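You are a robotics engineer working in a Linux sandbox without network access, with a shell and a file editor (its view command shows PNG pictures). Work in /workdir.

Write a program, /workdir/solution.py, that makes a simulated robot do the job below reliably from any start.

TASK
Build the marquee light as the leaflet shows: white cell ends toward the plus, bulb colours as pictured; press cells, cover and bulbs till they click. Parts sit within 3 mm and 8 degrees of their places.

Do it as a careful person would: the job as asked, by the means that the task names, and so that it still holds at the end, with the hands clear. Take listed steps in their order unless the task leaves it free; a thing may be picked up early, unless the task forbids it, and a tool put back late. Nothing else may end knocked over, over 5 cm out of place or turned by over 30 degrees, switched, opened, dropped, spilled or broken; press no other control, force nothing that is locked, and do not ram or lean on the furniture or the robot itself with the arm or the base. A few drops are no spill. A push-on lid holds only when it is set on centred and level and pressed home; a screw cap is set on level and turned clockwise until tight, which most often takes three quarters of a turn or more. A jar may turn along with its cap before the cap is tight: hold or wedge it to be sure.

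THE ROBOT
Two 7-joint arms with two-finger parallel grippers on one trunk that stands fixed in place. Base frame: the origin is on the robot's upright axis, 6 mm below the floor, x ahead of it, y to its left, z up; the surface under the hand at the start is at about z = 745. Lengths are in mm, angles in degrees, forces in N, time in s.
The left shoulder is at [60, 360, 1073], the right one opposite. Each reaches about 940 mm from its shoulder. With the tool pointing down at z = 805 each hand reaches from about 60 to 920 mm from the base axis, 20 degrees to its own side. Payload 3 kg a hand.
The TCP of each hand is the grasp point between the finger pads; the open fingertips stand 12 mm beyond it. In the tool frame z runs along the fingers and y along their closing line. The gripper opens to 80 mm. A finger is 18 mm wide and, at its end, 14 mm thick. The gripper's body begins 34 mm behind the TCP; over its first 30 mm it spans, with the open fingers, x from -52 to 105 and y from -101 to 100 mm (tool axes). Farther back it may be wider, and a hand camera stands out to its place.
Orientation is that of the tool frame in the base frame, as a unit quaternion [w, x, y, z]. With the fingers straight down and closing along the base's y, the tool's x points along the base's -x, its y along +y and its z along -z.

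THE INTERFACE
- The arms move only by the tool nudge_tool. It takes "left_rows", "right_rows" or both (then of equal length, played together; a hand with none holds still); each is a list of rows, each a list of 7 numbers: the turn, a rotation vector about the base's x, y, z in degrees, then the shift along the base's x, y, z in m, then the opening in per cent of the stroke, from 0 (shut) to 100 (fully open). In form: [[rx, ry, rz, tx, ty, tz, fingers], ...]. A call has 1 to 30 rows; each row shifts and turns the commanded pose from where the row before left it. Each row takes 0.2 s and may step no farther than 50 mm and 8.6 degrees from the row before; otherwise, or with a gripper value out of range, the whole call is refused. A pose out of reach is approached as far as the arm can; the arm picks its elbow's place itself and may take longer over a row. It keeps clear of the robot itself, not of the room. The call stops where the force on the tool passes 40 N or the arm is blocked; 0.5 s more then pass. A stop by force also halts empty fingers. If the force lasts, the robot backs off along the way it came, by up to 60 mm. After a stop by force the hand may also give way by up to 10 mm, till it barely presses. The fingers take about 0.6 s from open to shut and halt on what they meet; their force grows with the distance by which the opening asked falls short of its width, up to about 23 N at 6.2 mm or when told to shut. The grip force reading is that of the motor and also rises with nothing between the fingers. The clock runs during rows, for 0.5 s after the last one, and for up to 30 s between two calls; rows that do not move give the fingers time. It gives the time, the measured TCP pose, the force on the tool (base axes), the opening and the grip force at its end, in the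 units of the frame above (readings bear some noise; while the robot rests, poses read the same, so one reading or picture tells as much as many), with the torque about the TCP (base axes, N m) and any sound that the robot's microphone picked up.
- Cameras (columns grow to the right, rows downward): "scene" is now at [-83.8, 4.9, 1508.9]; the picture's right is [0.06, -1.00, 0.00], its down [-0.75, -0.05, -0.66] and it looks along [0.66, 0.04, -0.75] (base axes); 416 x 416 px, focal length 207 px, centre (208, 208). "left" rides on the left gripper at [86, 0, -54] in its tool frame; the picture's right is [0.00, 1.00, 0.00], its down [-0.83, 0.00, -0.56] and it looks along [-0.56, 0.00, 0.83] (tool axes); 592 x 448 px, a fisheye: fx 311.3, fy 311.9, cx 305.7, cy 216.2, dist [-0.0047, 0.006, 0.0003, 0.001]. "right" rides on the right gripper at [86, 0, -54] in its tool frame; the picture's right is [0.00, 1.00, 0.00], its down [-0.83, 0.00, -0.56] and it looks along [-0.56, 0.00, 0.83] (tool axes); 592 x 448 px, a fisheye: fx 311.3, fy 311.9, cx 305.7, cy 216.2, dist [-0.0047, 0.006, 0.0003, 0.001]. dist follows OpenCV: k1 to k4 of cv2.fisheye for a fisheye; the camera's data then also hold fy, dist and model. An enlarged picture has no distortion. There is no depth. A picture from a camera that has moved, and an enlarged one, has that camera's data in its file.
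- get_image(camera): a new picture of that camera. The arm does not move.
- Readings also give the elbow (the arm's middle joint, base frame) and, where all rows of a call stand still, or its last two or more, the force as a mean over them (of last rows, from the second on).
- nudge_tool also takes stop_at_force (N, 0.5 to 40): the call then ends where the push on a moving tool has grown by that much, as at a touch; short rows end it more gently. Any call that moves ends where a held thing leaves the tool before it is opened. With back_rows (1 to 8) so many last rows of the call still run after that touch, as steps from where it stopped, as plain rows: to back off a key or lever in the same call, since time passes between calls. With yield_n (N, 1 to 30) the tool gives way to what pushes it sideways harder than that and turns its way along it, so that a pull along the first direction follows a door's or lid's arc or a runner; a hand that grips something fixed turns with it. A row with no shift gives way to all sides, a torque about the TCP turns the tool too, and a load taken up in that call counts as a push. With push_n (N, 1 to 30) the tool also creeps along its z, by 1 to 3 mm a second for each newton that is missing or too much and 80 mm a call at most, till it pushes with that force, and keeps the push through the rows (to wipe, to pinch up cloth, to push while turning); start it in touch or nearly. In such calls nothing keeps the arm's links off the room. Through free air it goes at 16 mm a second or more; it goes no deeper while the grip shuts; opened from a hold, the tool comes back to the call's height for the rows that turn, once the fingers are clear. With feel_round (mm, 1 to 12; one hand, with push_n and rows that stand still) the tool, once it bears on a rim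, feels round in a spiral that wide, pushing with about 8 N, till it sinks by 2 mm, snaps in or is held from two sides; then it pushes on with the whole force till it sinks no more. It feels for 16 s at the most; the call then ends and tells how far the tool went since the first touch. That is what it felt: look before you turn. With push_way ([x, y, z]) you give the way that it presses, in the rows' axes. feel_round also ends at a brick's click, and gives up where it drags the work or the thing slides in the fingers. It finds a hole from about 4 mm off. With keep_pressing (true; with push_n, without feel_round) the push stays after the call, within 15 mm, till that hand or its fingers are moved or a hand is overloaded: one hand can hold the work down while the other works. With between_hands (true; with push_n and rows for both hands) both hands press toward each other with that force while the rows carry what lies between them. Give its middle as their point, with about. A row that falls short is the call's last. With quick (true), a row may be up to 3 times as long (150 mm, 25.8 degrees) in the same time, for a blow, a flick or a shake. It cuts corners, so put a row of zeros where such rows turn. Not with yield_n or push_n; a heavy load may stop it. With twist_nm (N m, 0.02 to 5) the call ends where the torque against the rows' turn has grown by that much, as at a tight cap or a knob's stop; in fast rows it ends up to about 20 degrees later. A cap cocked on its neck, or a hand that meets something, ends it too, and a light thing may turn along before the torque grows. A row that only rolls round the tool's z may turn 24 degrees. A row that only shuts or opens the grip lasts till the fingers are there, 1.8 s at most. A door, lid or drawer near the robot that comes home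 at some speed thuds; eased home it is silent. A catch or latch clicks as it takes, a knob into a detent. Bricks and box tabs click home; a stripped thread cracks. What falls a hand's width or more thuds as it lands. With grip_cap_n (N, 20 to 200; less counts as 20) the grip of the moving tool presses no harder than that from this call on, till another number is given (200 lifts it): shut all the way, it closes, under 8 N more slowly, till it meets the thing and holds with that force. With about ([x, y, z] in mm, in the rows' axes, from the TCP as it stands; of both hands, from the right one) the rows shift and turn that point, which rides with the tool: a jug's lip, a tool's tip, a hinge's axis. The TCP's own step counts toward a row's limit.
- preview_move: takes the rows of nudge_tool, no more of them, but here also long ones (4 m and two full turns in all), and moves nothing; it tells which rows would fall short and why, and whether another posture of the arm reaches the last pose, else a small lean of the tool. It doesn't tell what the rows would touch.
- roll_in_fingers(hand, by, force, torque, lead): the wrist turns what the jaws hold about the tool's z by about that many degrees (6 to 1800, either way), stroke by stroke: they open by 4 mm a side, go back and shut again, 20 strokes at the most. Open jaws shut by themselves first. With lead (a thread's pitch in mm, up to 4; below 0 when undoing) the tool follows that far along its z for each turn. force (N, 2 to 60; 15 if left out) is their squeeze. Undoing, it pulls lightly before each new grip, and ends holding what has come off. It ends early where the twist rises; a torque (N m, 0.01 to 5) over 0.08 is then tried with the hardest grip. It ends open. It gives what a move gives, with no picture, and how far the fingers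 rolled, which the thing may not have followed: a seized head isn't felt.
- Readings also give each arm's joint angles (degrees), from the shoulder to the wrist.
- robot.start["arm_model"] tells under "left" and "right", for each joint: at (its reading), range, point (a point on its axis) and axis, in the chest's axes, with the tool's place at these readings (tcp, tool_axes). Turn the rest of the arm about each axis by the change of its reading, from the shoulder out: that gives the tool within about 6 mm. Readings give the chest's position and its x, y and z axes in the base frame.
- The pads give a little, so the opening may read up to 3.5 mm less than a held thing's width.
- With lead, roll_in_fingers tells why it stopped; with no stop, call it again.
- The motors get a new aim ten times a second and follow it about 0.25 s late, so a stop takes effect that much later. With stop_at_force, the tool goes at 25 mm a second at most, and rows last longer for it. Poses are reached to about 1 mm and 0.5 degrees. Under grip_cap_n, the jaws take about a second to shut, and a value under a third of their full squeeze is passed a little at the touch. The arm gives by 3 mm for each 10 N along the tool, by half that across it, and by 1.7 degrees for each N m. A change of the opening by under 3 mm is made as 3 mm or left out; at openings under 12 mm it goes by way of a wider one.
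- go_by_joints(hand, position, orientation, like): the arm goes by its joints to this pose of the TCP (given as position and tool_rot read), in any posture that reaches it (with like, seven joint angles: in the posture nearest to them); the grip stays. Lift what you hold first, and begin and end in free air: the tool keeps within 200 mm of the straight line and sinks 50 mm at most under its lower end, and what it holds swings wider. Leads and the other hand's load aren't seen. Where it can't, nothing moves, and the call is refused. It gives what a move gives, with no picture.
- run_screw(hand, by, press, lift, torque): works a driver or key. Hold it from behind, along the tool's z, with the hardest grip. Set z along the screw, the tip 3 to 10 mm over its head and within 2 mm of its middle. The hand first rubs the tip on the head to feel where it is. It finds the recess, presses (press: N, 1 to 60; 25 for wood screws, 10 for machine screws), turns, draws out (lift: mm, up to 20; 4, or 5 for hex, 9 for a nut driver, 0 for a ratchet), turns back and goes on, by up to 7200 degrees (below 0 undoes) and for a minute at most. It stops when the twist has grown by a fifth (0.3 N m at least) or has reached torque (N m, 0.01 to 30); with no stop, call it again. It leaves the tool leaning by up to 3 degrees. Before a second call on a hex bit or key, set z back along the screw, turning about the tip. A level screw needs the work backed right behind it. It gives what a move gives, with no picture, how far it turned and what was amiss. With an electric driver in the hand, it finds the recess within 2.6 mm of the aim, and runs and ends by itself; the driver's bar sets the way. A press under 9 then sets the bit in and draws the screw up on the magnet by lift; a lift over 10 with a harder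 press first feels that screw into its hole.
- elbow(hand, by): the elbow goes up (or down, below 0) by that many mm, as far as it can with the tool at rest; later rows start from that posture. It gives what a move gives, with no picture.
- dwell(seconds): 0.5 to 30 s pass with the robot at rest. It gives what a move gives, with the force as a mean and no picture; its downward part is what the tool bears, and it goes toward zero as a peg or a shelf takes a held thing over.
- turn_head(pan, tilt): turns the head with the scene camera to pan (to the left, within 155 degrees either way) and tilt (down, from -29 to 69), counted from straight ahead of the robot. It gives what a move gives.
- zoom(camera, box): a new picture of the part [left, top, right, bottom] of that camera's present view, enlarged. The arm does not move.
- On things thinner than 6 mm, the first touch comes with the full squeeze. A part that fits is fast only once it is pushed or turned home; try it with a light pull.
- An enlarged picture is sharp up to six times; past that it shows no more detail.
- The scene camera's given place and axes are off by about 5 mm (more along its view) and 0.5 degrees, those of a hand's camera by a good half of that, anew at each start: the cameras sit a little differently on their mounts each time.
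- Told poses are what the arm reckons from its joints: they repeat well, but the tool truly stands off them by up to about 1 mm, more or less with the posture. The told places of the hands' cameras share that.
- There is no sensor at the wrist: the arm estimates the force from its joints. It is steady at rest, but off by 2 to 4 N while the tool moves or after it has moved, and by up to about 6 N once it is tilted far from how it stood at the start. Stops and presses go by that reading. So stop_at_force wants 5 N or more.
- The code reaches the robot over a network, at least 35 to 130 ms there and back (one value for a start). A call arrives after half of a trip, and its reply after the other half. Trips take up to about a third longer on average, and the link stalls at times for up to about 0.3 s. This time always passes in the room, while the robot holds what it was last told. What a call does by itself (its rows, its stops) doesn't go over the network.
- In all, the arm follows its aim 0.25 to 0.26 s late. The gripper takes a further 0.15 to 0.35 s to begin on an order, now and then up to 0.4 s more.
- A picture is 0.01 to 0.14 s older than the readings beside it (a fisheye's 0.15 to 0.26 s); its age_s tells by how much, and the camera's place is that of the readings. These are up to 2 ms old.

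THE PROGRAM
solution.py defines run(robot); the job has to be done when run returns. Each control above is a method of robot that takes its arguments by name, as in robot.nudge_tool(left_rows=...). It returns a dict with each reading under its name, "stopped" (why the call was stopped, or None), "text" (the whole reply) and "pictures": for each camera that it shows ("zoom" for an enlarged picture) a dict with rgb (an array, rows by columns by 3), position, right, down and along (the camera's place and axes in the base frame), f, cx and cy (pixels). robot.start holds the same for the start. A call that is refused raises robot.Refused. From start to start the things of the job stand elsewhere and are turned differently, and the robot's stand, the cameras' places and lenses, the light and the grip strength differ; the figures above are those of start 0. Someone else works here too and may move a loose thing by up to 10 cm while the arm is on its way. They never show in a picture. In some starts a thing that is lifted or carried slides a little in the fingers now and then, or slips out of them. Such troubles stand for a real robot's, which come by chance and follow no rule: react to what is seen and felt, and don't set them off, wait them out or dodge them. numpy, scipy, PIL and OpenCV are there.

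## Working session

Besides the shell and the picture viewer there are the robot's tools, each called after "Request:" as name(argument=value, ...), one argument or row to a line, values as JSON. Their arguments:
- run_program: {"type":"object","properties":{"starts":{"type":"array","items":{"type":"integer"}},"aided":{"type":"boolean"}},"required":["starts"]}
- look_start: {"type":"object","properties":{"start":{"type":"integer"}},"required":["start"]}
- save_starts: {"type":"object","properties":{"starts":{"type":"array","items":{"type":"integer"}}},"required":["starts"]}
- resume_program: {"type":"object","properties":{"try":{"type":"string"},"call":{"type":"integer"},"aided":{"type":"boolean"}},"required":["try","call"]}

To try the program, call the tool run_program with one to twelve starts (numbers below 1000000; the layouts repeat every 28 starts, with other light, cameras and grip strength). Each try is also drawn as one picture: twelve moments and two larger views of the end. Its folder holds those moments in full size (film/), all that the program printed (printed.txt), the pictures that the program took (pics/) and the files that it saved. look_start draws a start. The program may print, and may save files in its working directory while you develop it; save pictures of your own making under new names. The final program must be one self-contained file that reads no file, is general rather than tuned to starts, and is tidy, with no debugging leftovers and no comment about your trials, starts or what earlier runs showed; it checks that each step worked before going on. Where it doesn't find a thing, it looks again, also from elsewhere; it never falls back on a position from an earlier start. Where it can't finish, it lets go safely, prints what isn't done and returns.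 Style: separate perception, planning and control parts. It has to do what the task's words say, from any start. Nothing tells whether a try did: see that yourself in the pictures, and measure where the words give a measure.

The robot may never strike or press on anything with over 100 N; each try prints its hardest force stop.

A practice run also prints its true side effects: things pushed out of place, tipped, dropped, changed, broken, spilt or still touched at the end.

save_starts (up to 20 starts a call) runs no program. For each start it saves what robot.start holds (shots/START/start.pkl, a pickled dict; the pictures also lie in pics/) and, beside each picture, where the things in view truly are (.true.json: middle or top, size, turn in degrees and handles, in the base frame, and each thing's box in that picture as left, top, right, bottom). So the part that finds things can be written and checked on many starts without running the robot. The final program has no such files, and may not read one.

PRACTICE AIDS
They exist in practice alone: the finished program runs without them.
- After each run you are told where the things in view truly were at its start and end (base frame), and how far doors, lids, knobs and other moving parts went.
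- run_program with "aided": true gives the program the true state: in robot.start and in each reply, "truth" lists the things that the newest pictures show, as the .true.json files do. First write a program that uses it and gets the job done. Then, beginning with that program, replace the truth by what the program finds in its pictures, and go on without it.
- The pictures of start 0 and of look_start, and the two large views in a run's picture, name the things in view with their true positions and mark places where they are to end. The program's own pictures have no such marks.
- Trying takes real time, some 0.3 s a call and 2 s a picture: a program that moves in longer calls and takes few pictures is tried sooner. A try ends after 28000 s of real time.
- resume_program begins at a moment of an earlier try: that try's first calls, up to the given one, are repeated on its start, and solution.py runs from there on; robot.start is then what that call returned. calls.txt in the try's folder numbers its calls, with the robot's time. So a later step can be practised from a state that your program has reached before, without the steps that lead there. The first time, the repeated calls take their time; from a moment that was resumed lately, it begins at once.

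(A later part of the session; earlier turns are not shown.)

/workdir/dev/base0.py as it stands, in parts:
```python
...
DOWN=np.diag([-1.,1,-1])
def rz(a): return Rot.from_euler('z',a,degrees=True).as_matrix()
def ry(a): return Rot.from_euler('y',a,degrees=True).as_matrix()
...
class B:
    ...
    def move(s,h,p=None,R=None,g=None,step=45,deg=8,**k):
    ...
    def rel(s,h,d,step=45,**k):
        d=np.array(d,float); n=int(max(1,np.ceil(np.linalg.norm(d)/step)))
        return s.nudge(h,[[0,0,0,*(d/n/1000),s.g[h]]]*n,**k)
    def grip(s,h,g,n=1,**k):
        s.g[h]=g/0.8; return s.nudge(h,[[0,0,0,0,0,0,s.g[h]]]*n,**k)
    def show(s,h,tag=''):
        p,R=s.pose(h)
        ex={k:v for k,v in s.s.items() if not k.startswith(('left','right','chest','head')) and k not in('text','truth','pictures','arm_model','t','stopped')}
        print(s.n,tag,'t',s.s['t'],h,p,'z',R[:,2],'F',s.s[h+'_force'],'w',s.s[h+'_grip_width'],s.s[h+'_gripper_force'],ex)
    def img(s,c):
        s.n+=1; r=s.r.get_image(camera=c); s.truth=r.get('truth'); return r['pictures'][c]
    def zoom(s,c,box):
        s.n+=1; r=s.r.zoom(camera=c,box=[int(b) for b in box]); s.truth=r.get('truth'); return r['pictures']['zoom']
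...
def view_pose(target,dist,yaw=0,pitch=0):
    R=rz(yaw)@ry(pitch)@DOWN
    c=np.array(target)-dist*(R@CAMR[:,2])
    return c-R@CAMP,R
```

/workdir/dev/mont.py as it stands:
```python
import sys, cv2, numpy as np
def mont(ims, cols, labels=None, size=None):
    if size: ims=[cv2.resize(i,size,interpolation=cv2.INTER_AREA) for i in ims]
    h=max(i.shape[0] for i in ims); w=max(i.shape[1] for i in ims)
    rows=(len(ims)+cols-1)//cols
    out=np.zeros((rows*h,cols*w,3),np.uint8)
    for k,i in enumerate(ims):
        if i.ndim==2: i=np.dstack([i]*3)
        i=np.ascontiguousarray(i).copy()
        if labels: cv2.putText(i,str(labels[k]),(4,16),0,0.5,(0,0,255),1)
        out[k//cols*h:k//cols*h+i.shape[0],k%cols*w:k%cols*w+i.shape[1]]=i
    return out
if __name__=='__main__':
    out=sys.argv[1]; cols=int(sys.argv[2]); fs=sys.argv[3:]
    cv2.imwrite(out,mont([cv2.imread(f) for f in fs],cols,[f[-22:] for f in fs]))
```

View /workdir/v/a.png

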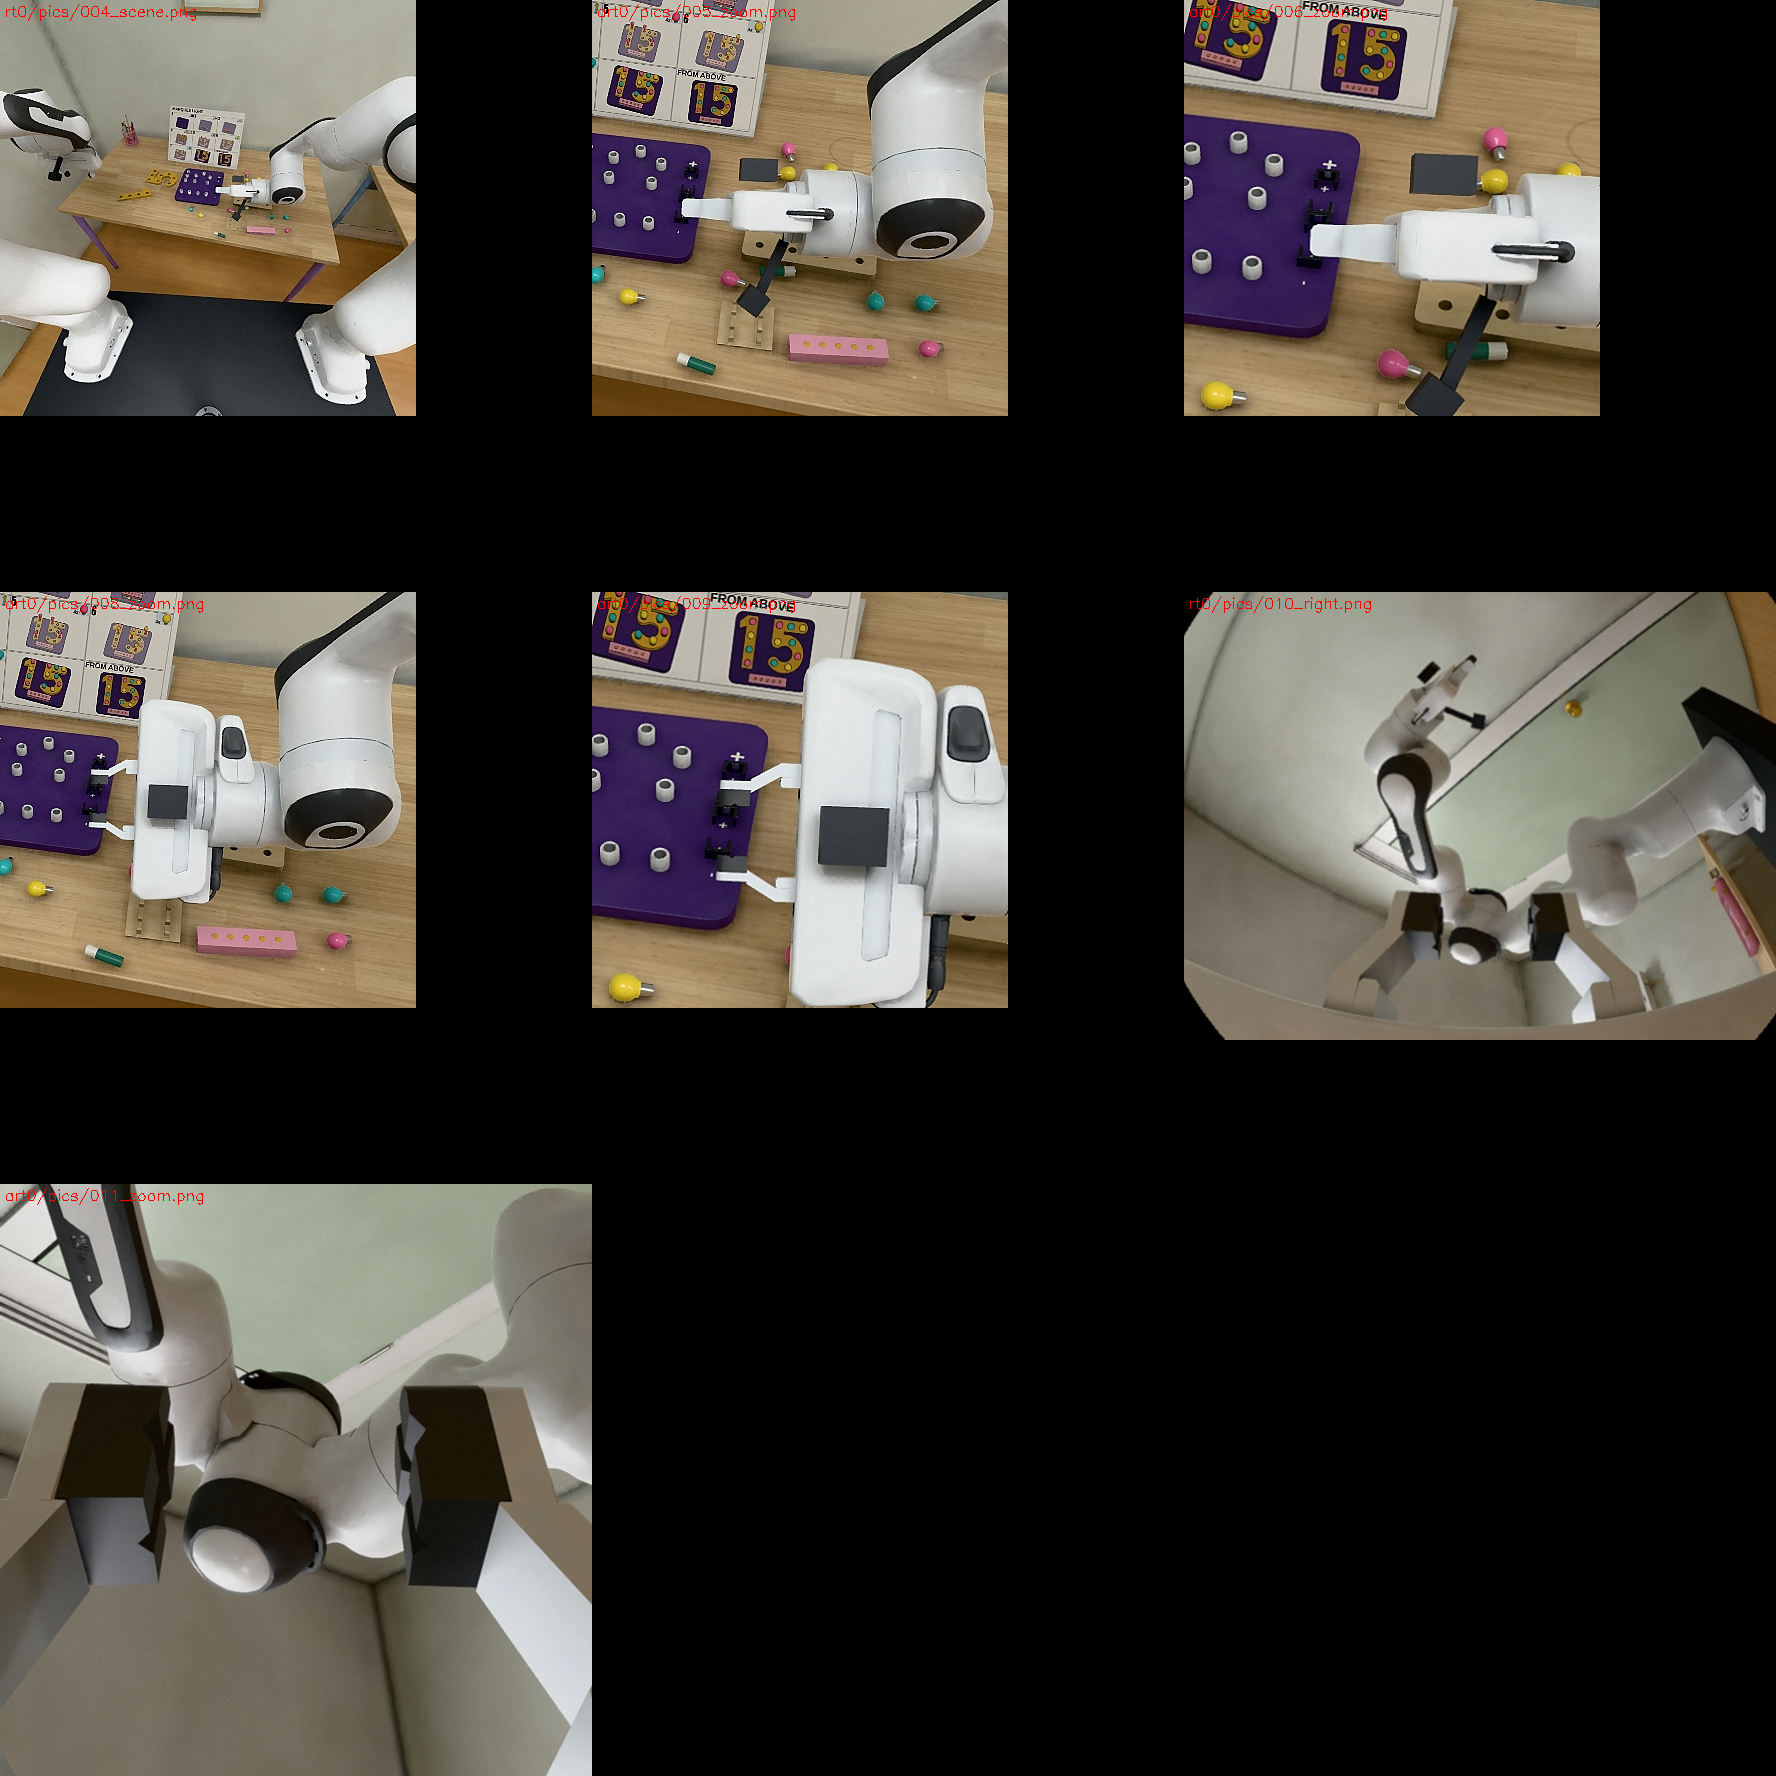

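View /workdir/v/b.png

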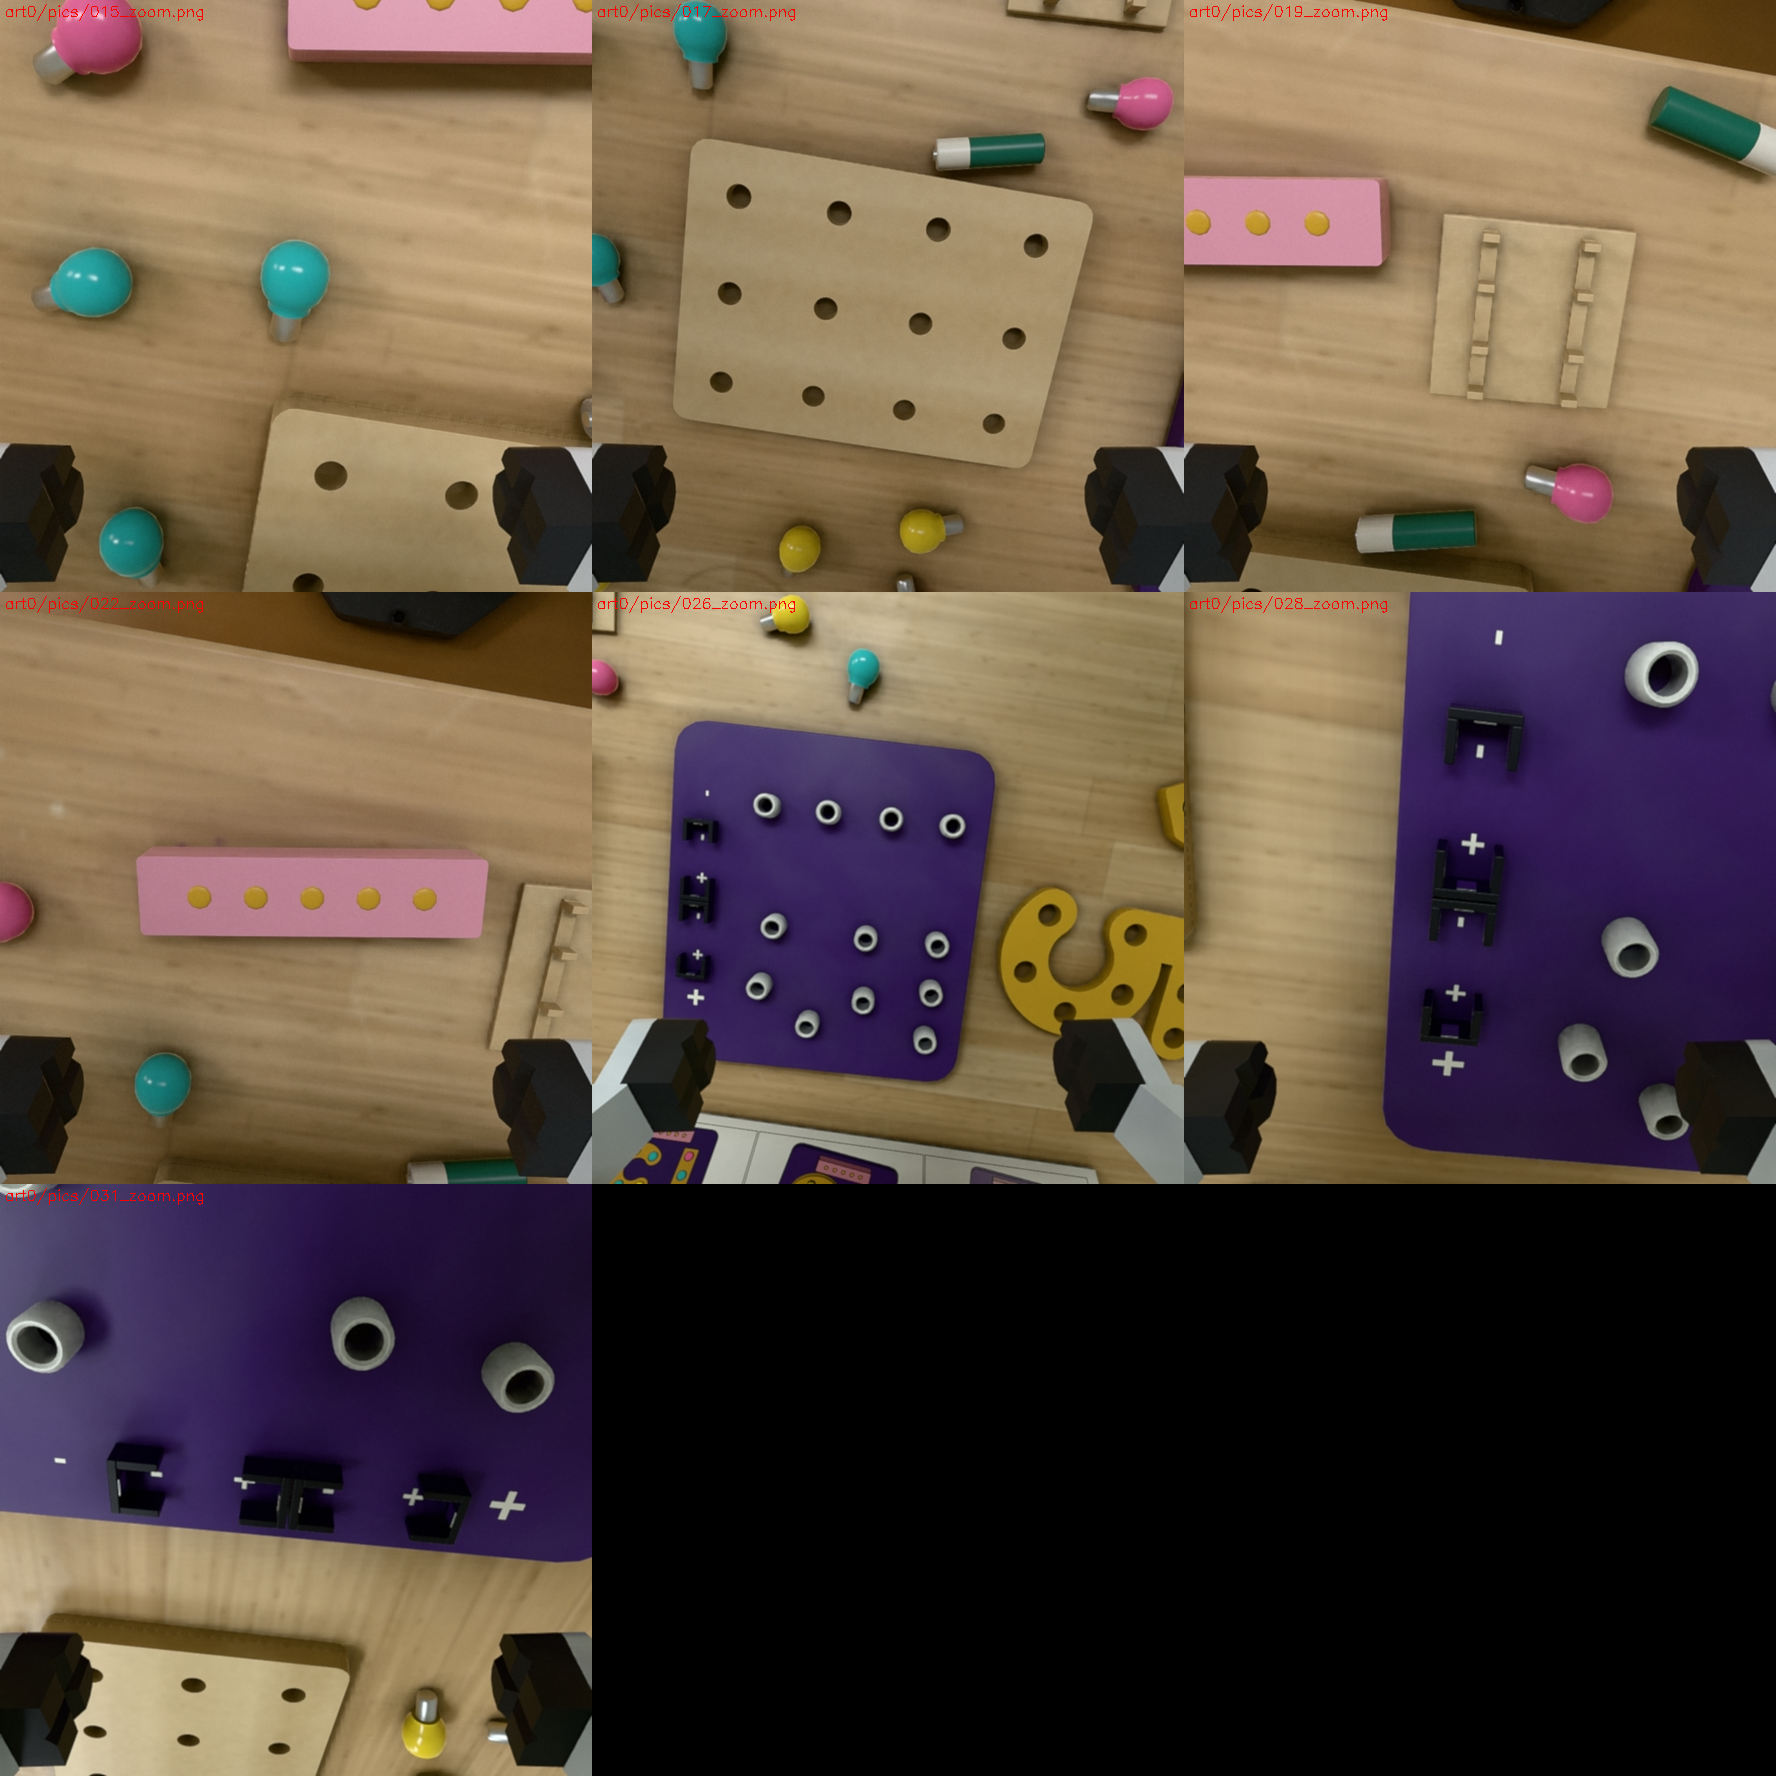

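```bash
cd /workdir; cat runs/004_start0/pics/011_zoom.json; echo; cat runs/004_start0/pics/010_right.json; echo; cat > dev/truth.py <<'E'
import json,pickle,numpy as np
def things(s):
    th={}
    for c in ['left','right','scene']:
        for t in json.load(open(f'/workdir/shots/{s%28}/pics/000_{c}.true.json'))['things']:
            th[(t['name'],tuple(t['centre']))]=t
    return list(th.values())
E
cd dev; python3 - <<'E'
from truth import *
for s in range(28):
    out=[]
    for t in things(s):
        c=np.array(t['centre'][:2]); dl=np.linalg.norm(c-[60,360]); dr=np.linalg.norm(c-[60,-360])
        if 'board' in t['name'] or min(dl,dr)>770: out.append(f"{t['name'].replace('globe bulb','').replace('gold numeral','')[:7]}({dl:.0f},{dr:.0f})")
    print(s,' '.join(out))
E
cd ..; python3 - <<'E'
import sys; sys.path.insert(0,'dev')
from mont import *
ims=[cv2.resize(cv2.imread(f'shots/{s}/pics/000_scene.png')[80:280,70:330],None,fx=1.7,fy=1.7,interpolation=cv2.INTER_CUBIC) for s in range(28)]
cv2.imwrite('v/a.png',mont(ims[7:19],4,list(range(7,19))))
E
```

```text
{"position": [513.2, -54.4, 941.1], "right": [-0.6898, -0.0042, -0.7241], "down": [-0.5998, -0.557, 0.5745], "along": [-0.4057, 0.8305, 0.3816], "f": 778.0, "cx": 294.9, "cy": -18.1, "age_s": 0.2}
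{"position": [513.2, -54.4, 941.1], "right": [-0.6896, -0.0042, -0.7242], "down": [-0.5999, -0.557, 0.5744], "along": [-0.4058, 0.8305, 0.3815], "f": 311.3, "cx": 305.7, "cy": 216.2, "fy": 311.9, "dist": [-0.0047, 0.006, 0.0003, 0.001], "model": "fisheye", "age_s": 0.21}
0 marquee(718,811) pink (935,806)
1 marquee(740,782)  one(794,1100) pink (1024,815) teal (909,863) yellow (926,791)
2 marquee(612,808) yellow (779,880) yellow (969,892) pink (959,802) yellow (800,823) light c(901,806)
3 marquee(542,842) yellow (838,859)
4 marquee(525,994) pink (900,1166) yellow (801,1057) teal (834,911) pink (870,1038)
5 marquee(499,860) pink (803,969) pink (822,804)
6 marquee(531,897) teal (815,784) teal (825,873)
7 marquee(751,874)  five(821,1101) yellow (1000,842)
8 marquee(626,826) teal (989,841) yellow (857,835) pink (863,790)
9 marquee(641,797) pink (883,810) teal (796,931) pink (846,913) pink (874,875) teal (942,809)
10 marquee(701,698) pink (857,824) yellow (1090,838) yellow (944,809)
11 marquee(633,764) pink (883,860) yellow (836,896) pink (855,799) teal (816,929)
12 marquee(641,752) teal (811,825) yellow (1063,878) yellow (795,887) teal (861,803) pink (972,800) yellow (914,786)
13 marquee(604,851) teal (787,945) light c(861,917)
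14 marquee(381,731)
15 marquee(563,715)  five(782,1003) yellow (840,883) teal (878,935) yellow (882,865)
16 marquee(614,743) yellow (856,814) yellow (998,772) teal (821,891)
17 marquee(690,715) teal (872,832) pink (1001,832) yellow (1050,775)
18 marquee(701,868) pink (911,796) yellow (994,780) yellow (878,852) pink (901,836)
19 marquee(609,837) teal (833,773)
20 marquee(606,676) yellow (815,873) pink (1114,864) teal (854,799) yellow (962,777) teal (884,771)
21 marquee(689,662) pink (891,770)
22 marquee(748,685)  one(876,1057) teal (921,774) light c(996,776)
23 marquee(700,700) pink (907,800) yellow (1087,800)
24 marquee(643,783) teal (835,847) pink (996,812) yellow (884,842) teal (910,834)
25 marquee(666,565)  five(825,863) pink (951,779)
26 marquee(579,853) pink (881,914) pink (827,901) yellow (860,835) teal (775,901)
27 marquee(493,851) teal (829,860)
```

View /workdir/v/a.png

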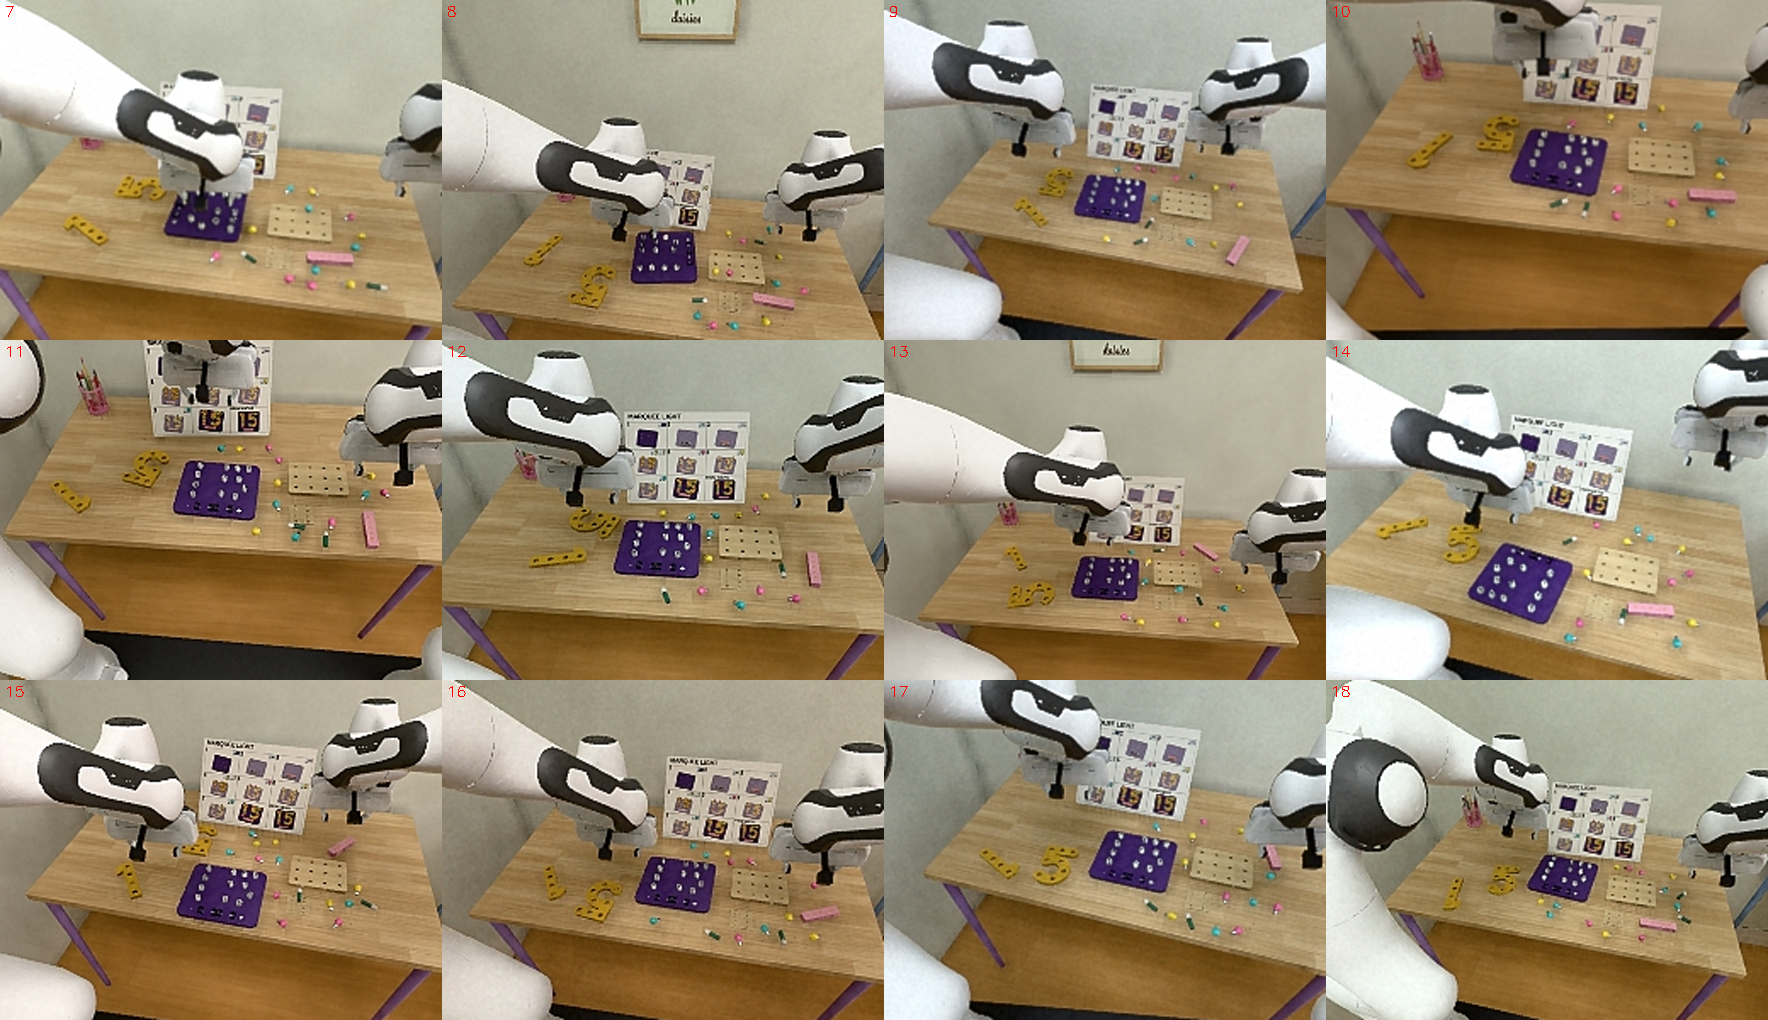

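```bash
cd /workdir; cat > dev/e2.py <<'E'
def near(b,p,name=''):
    t=min((t for t in b.truth if name in t['name']),key=lambda t:np.linalg.norm(np.array(t['centre'])-p))
    return t['name'],t['centre'],t['yaw'],t['tilt']
def run(robot):
    b=B(robot); h='right'
    b.move('left',[480,520,1020],DOWN)
    yaw=-71; u=rz(yaw)@[1,0,0]; G=np.array([539,-323,756.])-6.3*u
    R=rz(yaw+180)@DOWN
    b.move(h,G+[0,0,60],R,g=40); b.show(h); print(b.s['right_joint angles'])
    b.zoom(h,[206,200,406,400]); print(type(b.truth))
    if isinstance(b.truth,dict): print(b.truth.keys())
    for i in range(3):
        b.move(h,G+[0,0,60],R); b.show(h,'again')
    for i in range(4):
        b.rel(h,[0.2,0,0]); b.show(h,'x+.2')
    for i in range(4):
        b.rel(h,[-0.2,0,0]); b.show(h,'x-.2')
    b.move(h,G+[0,0,4],R,step=15); b.show(h)
    b.grip(h,0); b.show(h,'shut')
    b.rel(h,[0,0,40]); b.show(h)
    b.zoom(h,[236,270,376,410]); print(near(b,G+[0,0,40]))
    # tilt camera side down by 20 -> stem 54 from vertical, press on table
    R2=R@ry(-20)
    b.move(h,G+[0,0,30],R2); b.show(h,'tilted')
    b.zoom(h,[236,270,376,410]); print(near(b,G+[0,0,30]))
    b.move(h,G+[0,0,14],R2,step=5); b.show(h)
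    for i in range(8):
        b.rel(h,[0,0,-1]); b.show(h)
    b.zoom(h,[236,270,376,410]); print(near(b,G))
    b.move(h,G+[0,0,30],R); b.move(h,G+[0,0,5],R,step=8); b.grip(h,40); b.rel(h,[0,0,60]); b.show(h)
    b.zoom(h,[206,200,406,400]); print(near(b,G))
    # push the rack
    b.move(h,[570,-200,830],DOWN,g=0); b.move(h,[570,-200,762],DOWN,step=15)
    b.rel(h,[40,0,0],step=3,stop_at_force=10); b.show(h,'rack push')
    b.rel(h,[-5,0,0]); b.rel(h,[0,0,100]); b.move(h,*view_pose([650,-170,760],260,0,20),g=80); b.zoom('right',[156,104,456,330])
    b.move(h,[500,-350,1000],DOWN)
    # drag the board
    h='left'
    b.move(h,[690,130,850],DOWN,g=0); b.move(h,[690,130,785],DOWN,step=15); b.show(h)
    b.rel(h,[0,0,-25],step=1,stop_at_force=8); b.show(h,'touch'); print(b.s['text'])
    b.rel(h,[0,0,6]); b.show(h)
    b.img(h); print(near(b,G,'board'))
    b.move(h,[690,250,850],DOWN); b.move(h,[690,250,762],DOWN,step=15); b.show(h)
    for i in range(5):
        b.rel(h,[0,-10,0],step=3,stop_at_force=15); b.show(h,'board push')
    b.rel(h,[0,5,100]); b.img(h); print(near(b,G,'board'))
E
cat dev/base0.py dev/e2.py > solution.py
```

```text
(no output)
```

Request:
run_program(
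  starts=[0],
  aided=true,
)

```text
start 0: the program ran to its end; ended at 68 s after 57 calls; force stops 0; side effects: none; picture: runs/005_start0/film.png
truly, at the start (base frame, mm): marquee board middle [729.0, 98.0, 760.0], turned -6.0 degrees; gold numeral one middle [646.0, 433.0, 751.0], turned -164.0 degrees; gold numeral five middle [779.0, 312.0, 751.0], turned -12.0 degrees; pink globe bulb middle [840.0, -155.0, 755.0], turned -166.0 degrees; yellow globe bulb middle [787.0, -144.0, 755.0], turned 126.0 degrees; teal globe bulb middle [641.0, -310.0, 755.0], turned 11.0 degrees; pink globe bulb middle [689.0, -349.0, 755.0], turned -104.0 degrees; yellow globe bulb middle [805.0, -220.0, 755.0], turned -22.0 degrees; teal globe bulb middle [539.0, -323.0, 755.0], turned -71.0 degrees; pink globe bulb middle [563.0, -61.0, 755.0], turned -98.0 degrees; yellow globe bulb middle [814.0, -331.0, 755.0], turned 125.0 degrees; teal globe bulb middle [563.0, 127.0, 755.0], turned -22.0 degrees; pink globe bulb middle [465.0, -314.0, 755.0], turned -64.0 degrees; yellow globe bulb middle [524.0, 76.0, 755.0], turned -81.0 degrees; teal globe bulb middle [540.0, -253.0, 755.0], turned -10.0 degrees; light cell middle [423.0, -13.0, 753.0], turned 70.0 degrees
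truly, at the end (base frame, mm): marquee board middle [732.0, 71.0, 760.0], turned -3.0 degrees; gold numeral one middle [646.0, 433.0, 751.0], turned -164.0 degrees; gold numeral five middle [779.0, 312.0, 751.0], turned -12.0 degrees; pink globe bulb middle [840.0, -155.0, 755.0], turned -166.0 degrees; yellow globe bulb middle [787.0, -144.0, 755.0], turned 126.0 degrees; teal globe bulb middle [642.0, -312.0, 755.0], turned -21.0 degrees; pink globe bulb middle [689.0, -349.0, 755.0], turned -104.0 degrees; yellow globe bulb middle [805.0, -220.0, 755.0], turned -22.0 degrees; teal globe bulb middle [541.0, -324.0, 755.0], turned -38.0 degrees; pink globe bulb middle [563.0, -61.0, 755.0], turned -98.0 degrees; yellow globe bulb middle [814.0, -331.0, 755.0], turned 125.0 degrees; teal globe bulb middle [564.0, 129.0, 755.0], turned 10.0 degrees; pink globe bulb middle [465.0, -314.0, 755.0], turned -64.0 degrees; yellow globe bulb middle [524.0, 76.0, 755.0], turned -81.0 degrees; teal globe bulb middle [541.0, -251.0, 755.0], turned 23.0 degrees; light cell middle [423.0, -13.0, 753.0], turned 70.0 degrees
.0], -68.0, 59)
34  t 31.8 right [ 536.7 -317.5  820.1] z [-0.01  0.   -1.  ] F [0.7, -0.4, -0.7] w 39.6 0.1 {}
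('teal globe bulb', [541.0, -324.0, 755.0], -38.0, 74)
38 rack push t 40.3 right [ 610.5 -200.7  762.4] z [ 0.  0. -1.] F [-0.2, 0.2, -0.3] w 0.0 18.2 {}
45  t 51.6 left [689.7 128.4 785. ] z [ 0.  0. -1.] F [-0.2, 0.3, -0.5] w 0.0 17.2 {}
  STOP stopped in row 16 (left hand): the force on the tool changed by as much as was asked; the commanded pose now lies on the row's line, as far along as the tool got
46 touch t 55.3 left [689.5 128.1 773.8] z [ 0.  0. -1.] F [-0.3, -0.8, 0.6] w 0.0 17.0 {'stopped in row 16 (left hand)': "the force on the tool changed by as much as was asked; the commanded pose now lies on the row's line, as far along as the tool got"}
t: 55.3
left_position: [689.5, 128.1, 773.8]
left_tool_rot: [0.0, -0.001, 1.0, 0.0]
left_force: [-0.3, -0.8, 0.6]
left_moment: [0.11, 0.06, 0.04]
left_grip_width: 0.0
left_gripper_force: 17.0
left_joint angles: [20.3, 45.6, -0.1, 96.9, 0.2, 37.4, 20.2]
left_elbow: [325.9, 262.2, 1235.0]
right_position: [500.6, -350.3, 998.8]
right_tool_rot: [0.0, -0.002, 1.0, 0.004]
right_force: [0.4, -1.2, -0.9]
right_moment: [0.23, -0.17, -0.01]
right_grip_width: 79.5
right_gripper_force: 0.1
right_joint angles: [18.7, -13.4, -17.5, 144.4, -4.8, 48.4, 4.6]
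right_elbow: [71.0, -382.0, 1399.0]
left joints allow a turn about the tool's z of: [260.0, -120.0]
chest position: [0.1, -0.1, 1072.8]
chest axes: [[1.0, 0.0, 0.0], [0.0, 1.0, 0.0], [0.0, 0.0, 1.0]]
head pan, tilt: [3.5, 48.9]
stopped in row 16 (left hand): the force on the tool changed by as much as was asked; the commanded pose now lies on the row's line, as far along as the tool got
47  t 56.1 left [689.3 128.4 779.4] z [ 0.  0. -1.] F [-0.5, -0.9, -1.5] w 0.0 17.7 {}
('marquee board', [729.0, 98.0, 760.0], -6.0, 0)
50  t 59.4 left [690.4 249.4 761.3] z [ 0.    0.01 -1.  ] F [-1.1, -1.4, 0.3] w 0.0 17.2 {}
51 board push t 60.8 left [690.6 240.  761.6] z [ 0.    0.01 -1.  ] F [-1.5, -0.5, -1.3] w 0.0 17.1 {}
52 board push t 62.2 left [690.6 230.6 761.7] z [ 0.    0.01 -1.  ] F [-1.1, 4.6, 0.8] w 0.0 17.7 {}
53 board push t 63.5 left [690.4 221.5 762.2] z [ 0.    0.01 -1.  ] F [-2.5, 4.5, 1.0] w 0.0 18.0 {}
54 board push t 64.9 left [690.7 211.3 762.1] z [ 0.    0.01 -1.  ] F [-4.0, 3.6, 1.4] w 0.0 16.9 {}
55 board push t 66.3 left [690.2 201.1 762.7] z [ 0.    0.01 -1.  ] F [-1.1, 4.3, -0.4] w 0.0 17.4 {}
('marquee board', [732.0, 71.0, 760.0], -3.0, 0)
```

```bash
cd /workdir; d=$(ls -d runs/* | tail -1); cat $d/printed.txt; python3 dev/mont.py v/a.png 3 $(ls $d/pics/*.png | tail -n +4)
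```

```text
2  t 6.0 right [ 537.1 -316.7  815.8] z [ 0. -0. -1.] F [1.5, -1.7, -1.0] w 39.9 0.1 {}
[-4.4, 17.6, 8.5, 141.1, -7.2, 21.3, -99.0]
<class 'list'>
4 again t 6.9 right [ 537.1 -317.   815.9] z [-0.01 -0.   -1.  ] F [-0.1, 0.2, -1.0] w 39.9 0.0 {}
5 again t 7.7 right [ 537.2 -317.   816. ] z [-0.01 -0.   -1.  ] F [-0.1, 0.2, -0.9] w 39.9 0.0 {}
6 again t 8.5 right [ 536.3 -316.9  815.9] z [ 0. -0. -1.] F [0.7, -0.9, -0.2] w 39.9 0.0 {}
7 x+.2 t 9.3 right [ 536.4 -316.9  816. ] z [ 0. -0. -1.] F [0.7, -0.9, -0.2] w 39.9 0.0 {}
8 x+.2 t 10.1 right [ 536.4 -316.9  815.9] z [ 0. -0. -1.] F [0.7, -0.9, -0.1] w 39.9 0.1 {}
9 x+.2 t 10.8 right [ 537.2 -316.9  816.1] z [ 0. -0. -1.] F [0.4, -1.2, -0.3] w 39.9 0.0 {}
10 x+.2 t 11.6 right [ 537.1 -316.9  816.1] z [ 0. -0. -1.] F [0.4, -1.3, -0.2] w 39.9 0.1 {}
11 x-.2 t 12.4 right [ 537.1 -316.9  816.2] z [ 0. -0. -1.] F [0.3, -1.3, -0.2] w 39.9 0.1 {}
12 x-.2 t 13.2 right [ 537.1 -316.9  816.1] z [ 0. -0. -1.] F [0.3, -1.3, -0.2] w 39.9 0.1 {}
13 x-.2 t 14.0 right [ 537.1 -316.9  816.1] z [ 0. -0. -1.] F [0.6, -1.3, 0.0] w 39.9 0.0 {}
14 x-.2 t 14.8 right [ 536.  -316.9  816. ] z [ 0. -0. -1.] F [0.3, -1.9, 0.5] w 39.9 0.0 {}
15  t 16.2 right [ 537.  -317.1  760.2] z [ 0. -0. -1.] F [0.0, -0.4, 1.0] w 39.9 0.1 {}
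16 shut t 17.4 right [ 536.8 -317.2  760. ] z [ 0. -0. -1.] F [-0.1, -0.4, 0.7] w 20.7 22.8 {}
17  t 18.2 right [ 537.3 -317.1  799.9] z [ 0.  0. -1.] F [0.6, -1.2, -1.4] w 20.7 22.7 {}
('teal globe bulb', [539.0, -323.0, 795.0], -66.0, 74)
19 tilted t 19.5 right [ 537.4 -317.5  787.1] z [-0.11  0.33 -0.94] F [0.0, 0.2, -0.3] w 20.7 23.0 {}
('teal globe bulb', [538.0, -322.0, 780.0], -69.0, 53)
21  t 21.0 right [ 536.4 -317.2  769.4] z [-0.11  0.32 -0.94] F [1.1, 0.6, 1.7] w 20.7 23.0 {}
22  t 21.8 right [ 536.5 -317.2  768.5] z [-0.11  0.32 -0.94] F [1.4, -0.5, 1.6] w 20.7 22.7 {}
23  t 22.6 right [ 536.2 -317.4  767.4] z [-0.11  0.32 -0.94] F [-0.2, 0.3, 1.0] w 20.7 23.3 {}
24  t 23.4 right [ 536.3 -317.2  766.4] z [-0.11  0.32 -0.94] F [-0.8, -0.1, 1.1] w 20.7 23.1 {}
25  t 24.2 right [ 536.4 -317.2  766.1] z [-0.11  0.32 -0.94] F [-1.7, 0.3, 3.6] w 20.7 22.7 {}
26  t 24.9 right [ 536.4 -317.2  766.1] z [-0.11  0.32 -0.94] F [-1.8, 0.1, 4.2] w 20.7 23.1 {}
27  t 25.8 right [ 536.5 -317.2  766. ] z [-0.11  0.32 -0.94] F [-2.8, 0.6, 7.0] w 20.7 22.8 {}
28  t 26.5 right [ 536.3 -316.6  765.4] z [-0.11  0.32 -0.94] F [-3.9, 1.1, 9.1] w 20.7 22.9 {}
29  t 27.3 right [ 536.3 -315.8  764.3] z [-0.11  0.32 -0.94] F [-3.9, 1.9, 10.3] w 20.7 23.2 {}
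('teal globe bulb', [537.0, -320.0, 758.0], -68.0, 59)
34  t 31.8 right [ 536.7 -317.5  820.1] z [-0.01  0.   -1.  ] F [0.7, -0.4, -0.7] w 39.6 0.1 {}
('teal globe bulb', [541.0, -324.0, 755.0], -38.0, 74)
38 rack push t 40.3 right [ 610.5 -200.7  762.4] z [ 0.  0. -1.] F [-0.2, 0.2, -0.3] w 0.0 18.2 {}
45  t 51.6 left [689.7 128.4 785. ] z [ 0.  0. -1.] F [-0.2, 0.3, -0.5] w 0.0 17.2 {}
  STOP stopped in row 16 (left hand): the force on the tool changed by as much as was asked; the commanded pose now lies on the row's line, as far along as the tool got
46 touch t 55.3 left [689.5 128.1 773.8] z [ 0.  0. -1.] F [-0.3, -0.8, 0.6] w 0.0 17.0 {'stopped in row 16 (left hand)': "the force on the tool changed by as much as was asked; the commanded pose now lies on the row's line, as far along as the tool got"}
t: 55.3
left_position: [689.5, 128.1, 773.8]
left_tool_rot: [0.0, -0.001, 1.0, 0.0]
left_force: [-0.3, -0.8, 0.6]
left_moment: [0.11, 0.06, 0.04]
left_grip_width: 0.0
left_gripper_force: 17.0
left_joint angles: [20.3, 45.6, -0.1, 96.9, 0.2, 37.4, 20.2]
left_elbow: [325.9, 262.2, 1235.0]
right_position: [500.6, -350.3, 998.8]
right_tool_rot: [0.0, -0.002, 1.0, 0.004]
right_force: [0.4, -1.2, -0.9]
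right_moment: [0.23, -0.17, -0.01]
right_grip_width: 79.5
right_gripper_force: 0.1
right_joint angles: [18.7, -13.4, -17.5, 144.4, -4.8, 48.4, 4.6]
right_elbow: [71.0, -382.0, 1399.0]
left joints allow a turn about the tool's z of: [260.0, -120.0]
chest position: [0.1, -0.1, 1072.8]
chest axes: [[1.0, 0.0, 0.0], [0.0, 1.0, 0.0], [0.0, 0.0, 1.0]]
head pan, tilt: [3.5, 48.9]
stopped in row 16 (left hand): the force on the tool changed by as much as was asked; the commanded pose now lies on the row's line, as far along as the tool got
47  t 56.1 left [689.3 128.4 779.4] z [ 0.  0. -1.] F [-0.5, -0.9, -1.5] w 0.0 17.7 {}
('marquee board', [729.0, 98.0, 760.0], -6.0, 0)
50  t 59.4 left [690.4 249.4 761.3] z [ 0.    0.01 -1.  ] F [-1.1, -1.4, 0.3] w 0.0 17.2 {}
51 board push t 60.8 left [690.6 240.  761.6] z [ 0.    0.01 -1.  ] F [-1.5, -0.5, -1.3] w 0.0 17.1 {}
52 board push t 62.2 left [690.6 230.6 761.7] z [ 0.    0.01 -1.  ] F [-1.1, 4.6, 0.8] w 0.0 17.7 {}
53 board push t 63.5 left [690.4 221.5 762.2] z [ 0.    0.01 -1.  ] F [-2.5, 4.5, 1.0] w 0.0 18.0 {}
54 board push t 64.9 left [690.7 211.3 762.1] z [ 0.    0.01 -1.  ] F [-4.0, 3.6, 1.4] w 0.0 16.9 {}
55 board push t 66.3 left [690.2 201.1 762.7] z [ 0.    0.01 -1.  ] F [-1.1, 4.3, -0.4] w 0.0 17.4 {}
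('marquee board', [732.0, 71.0, 760.0], -3.0, 0)
```

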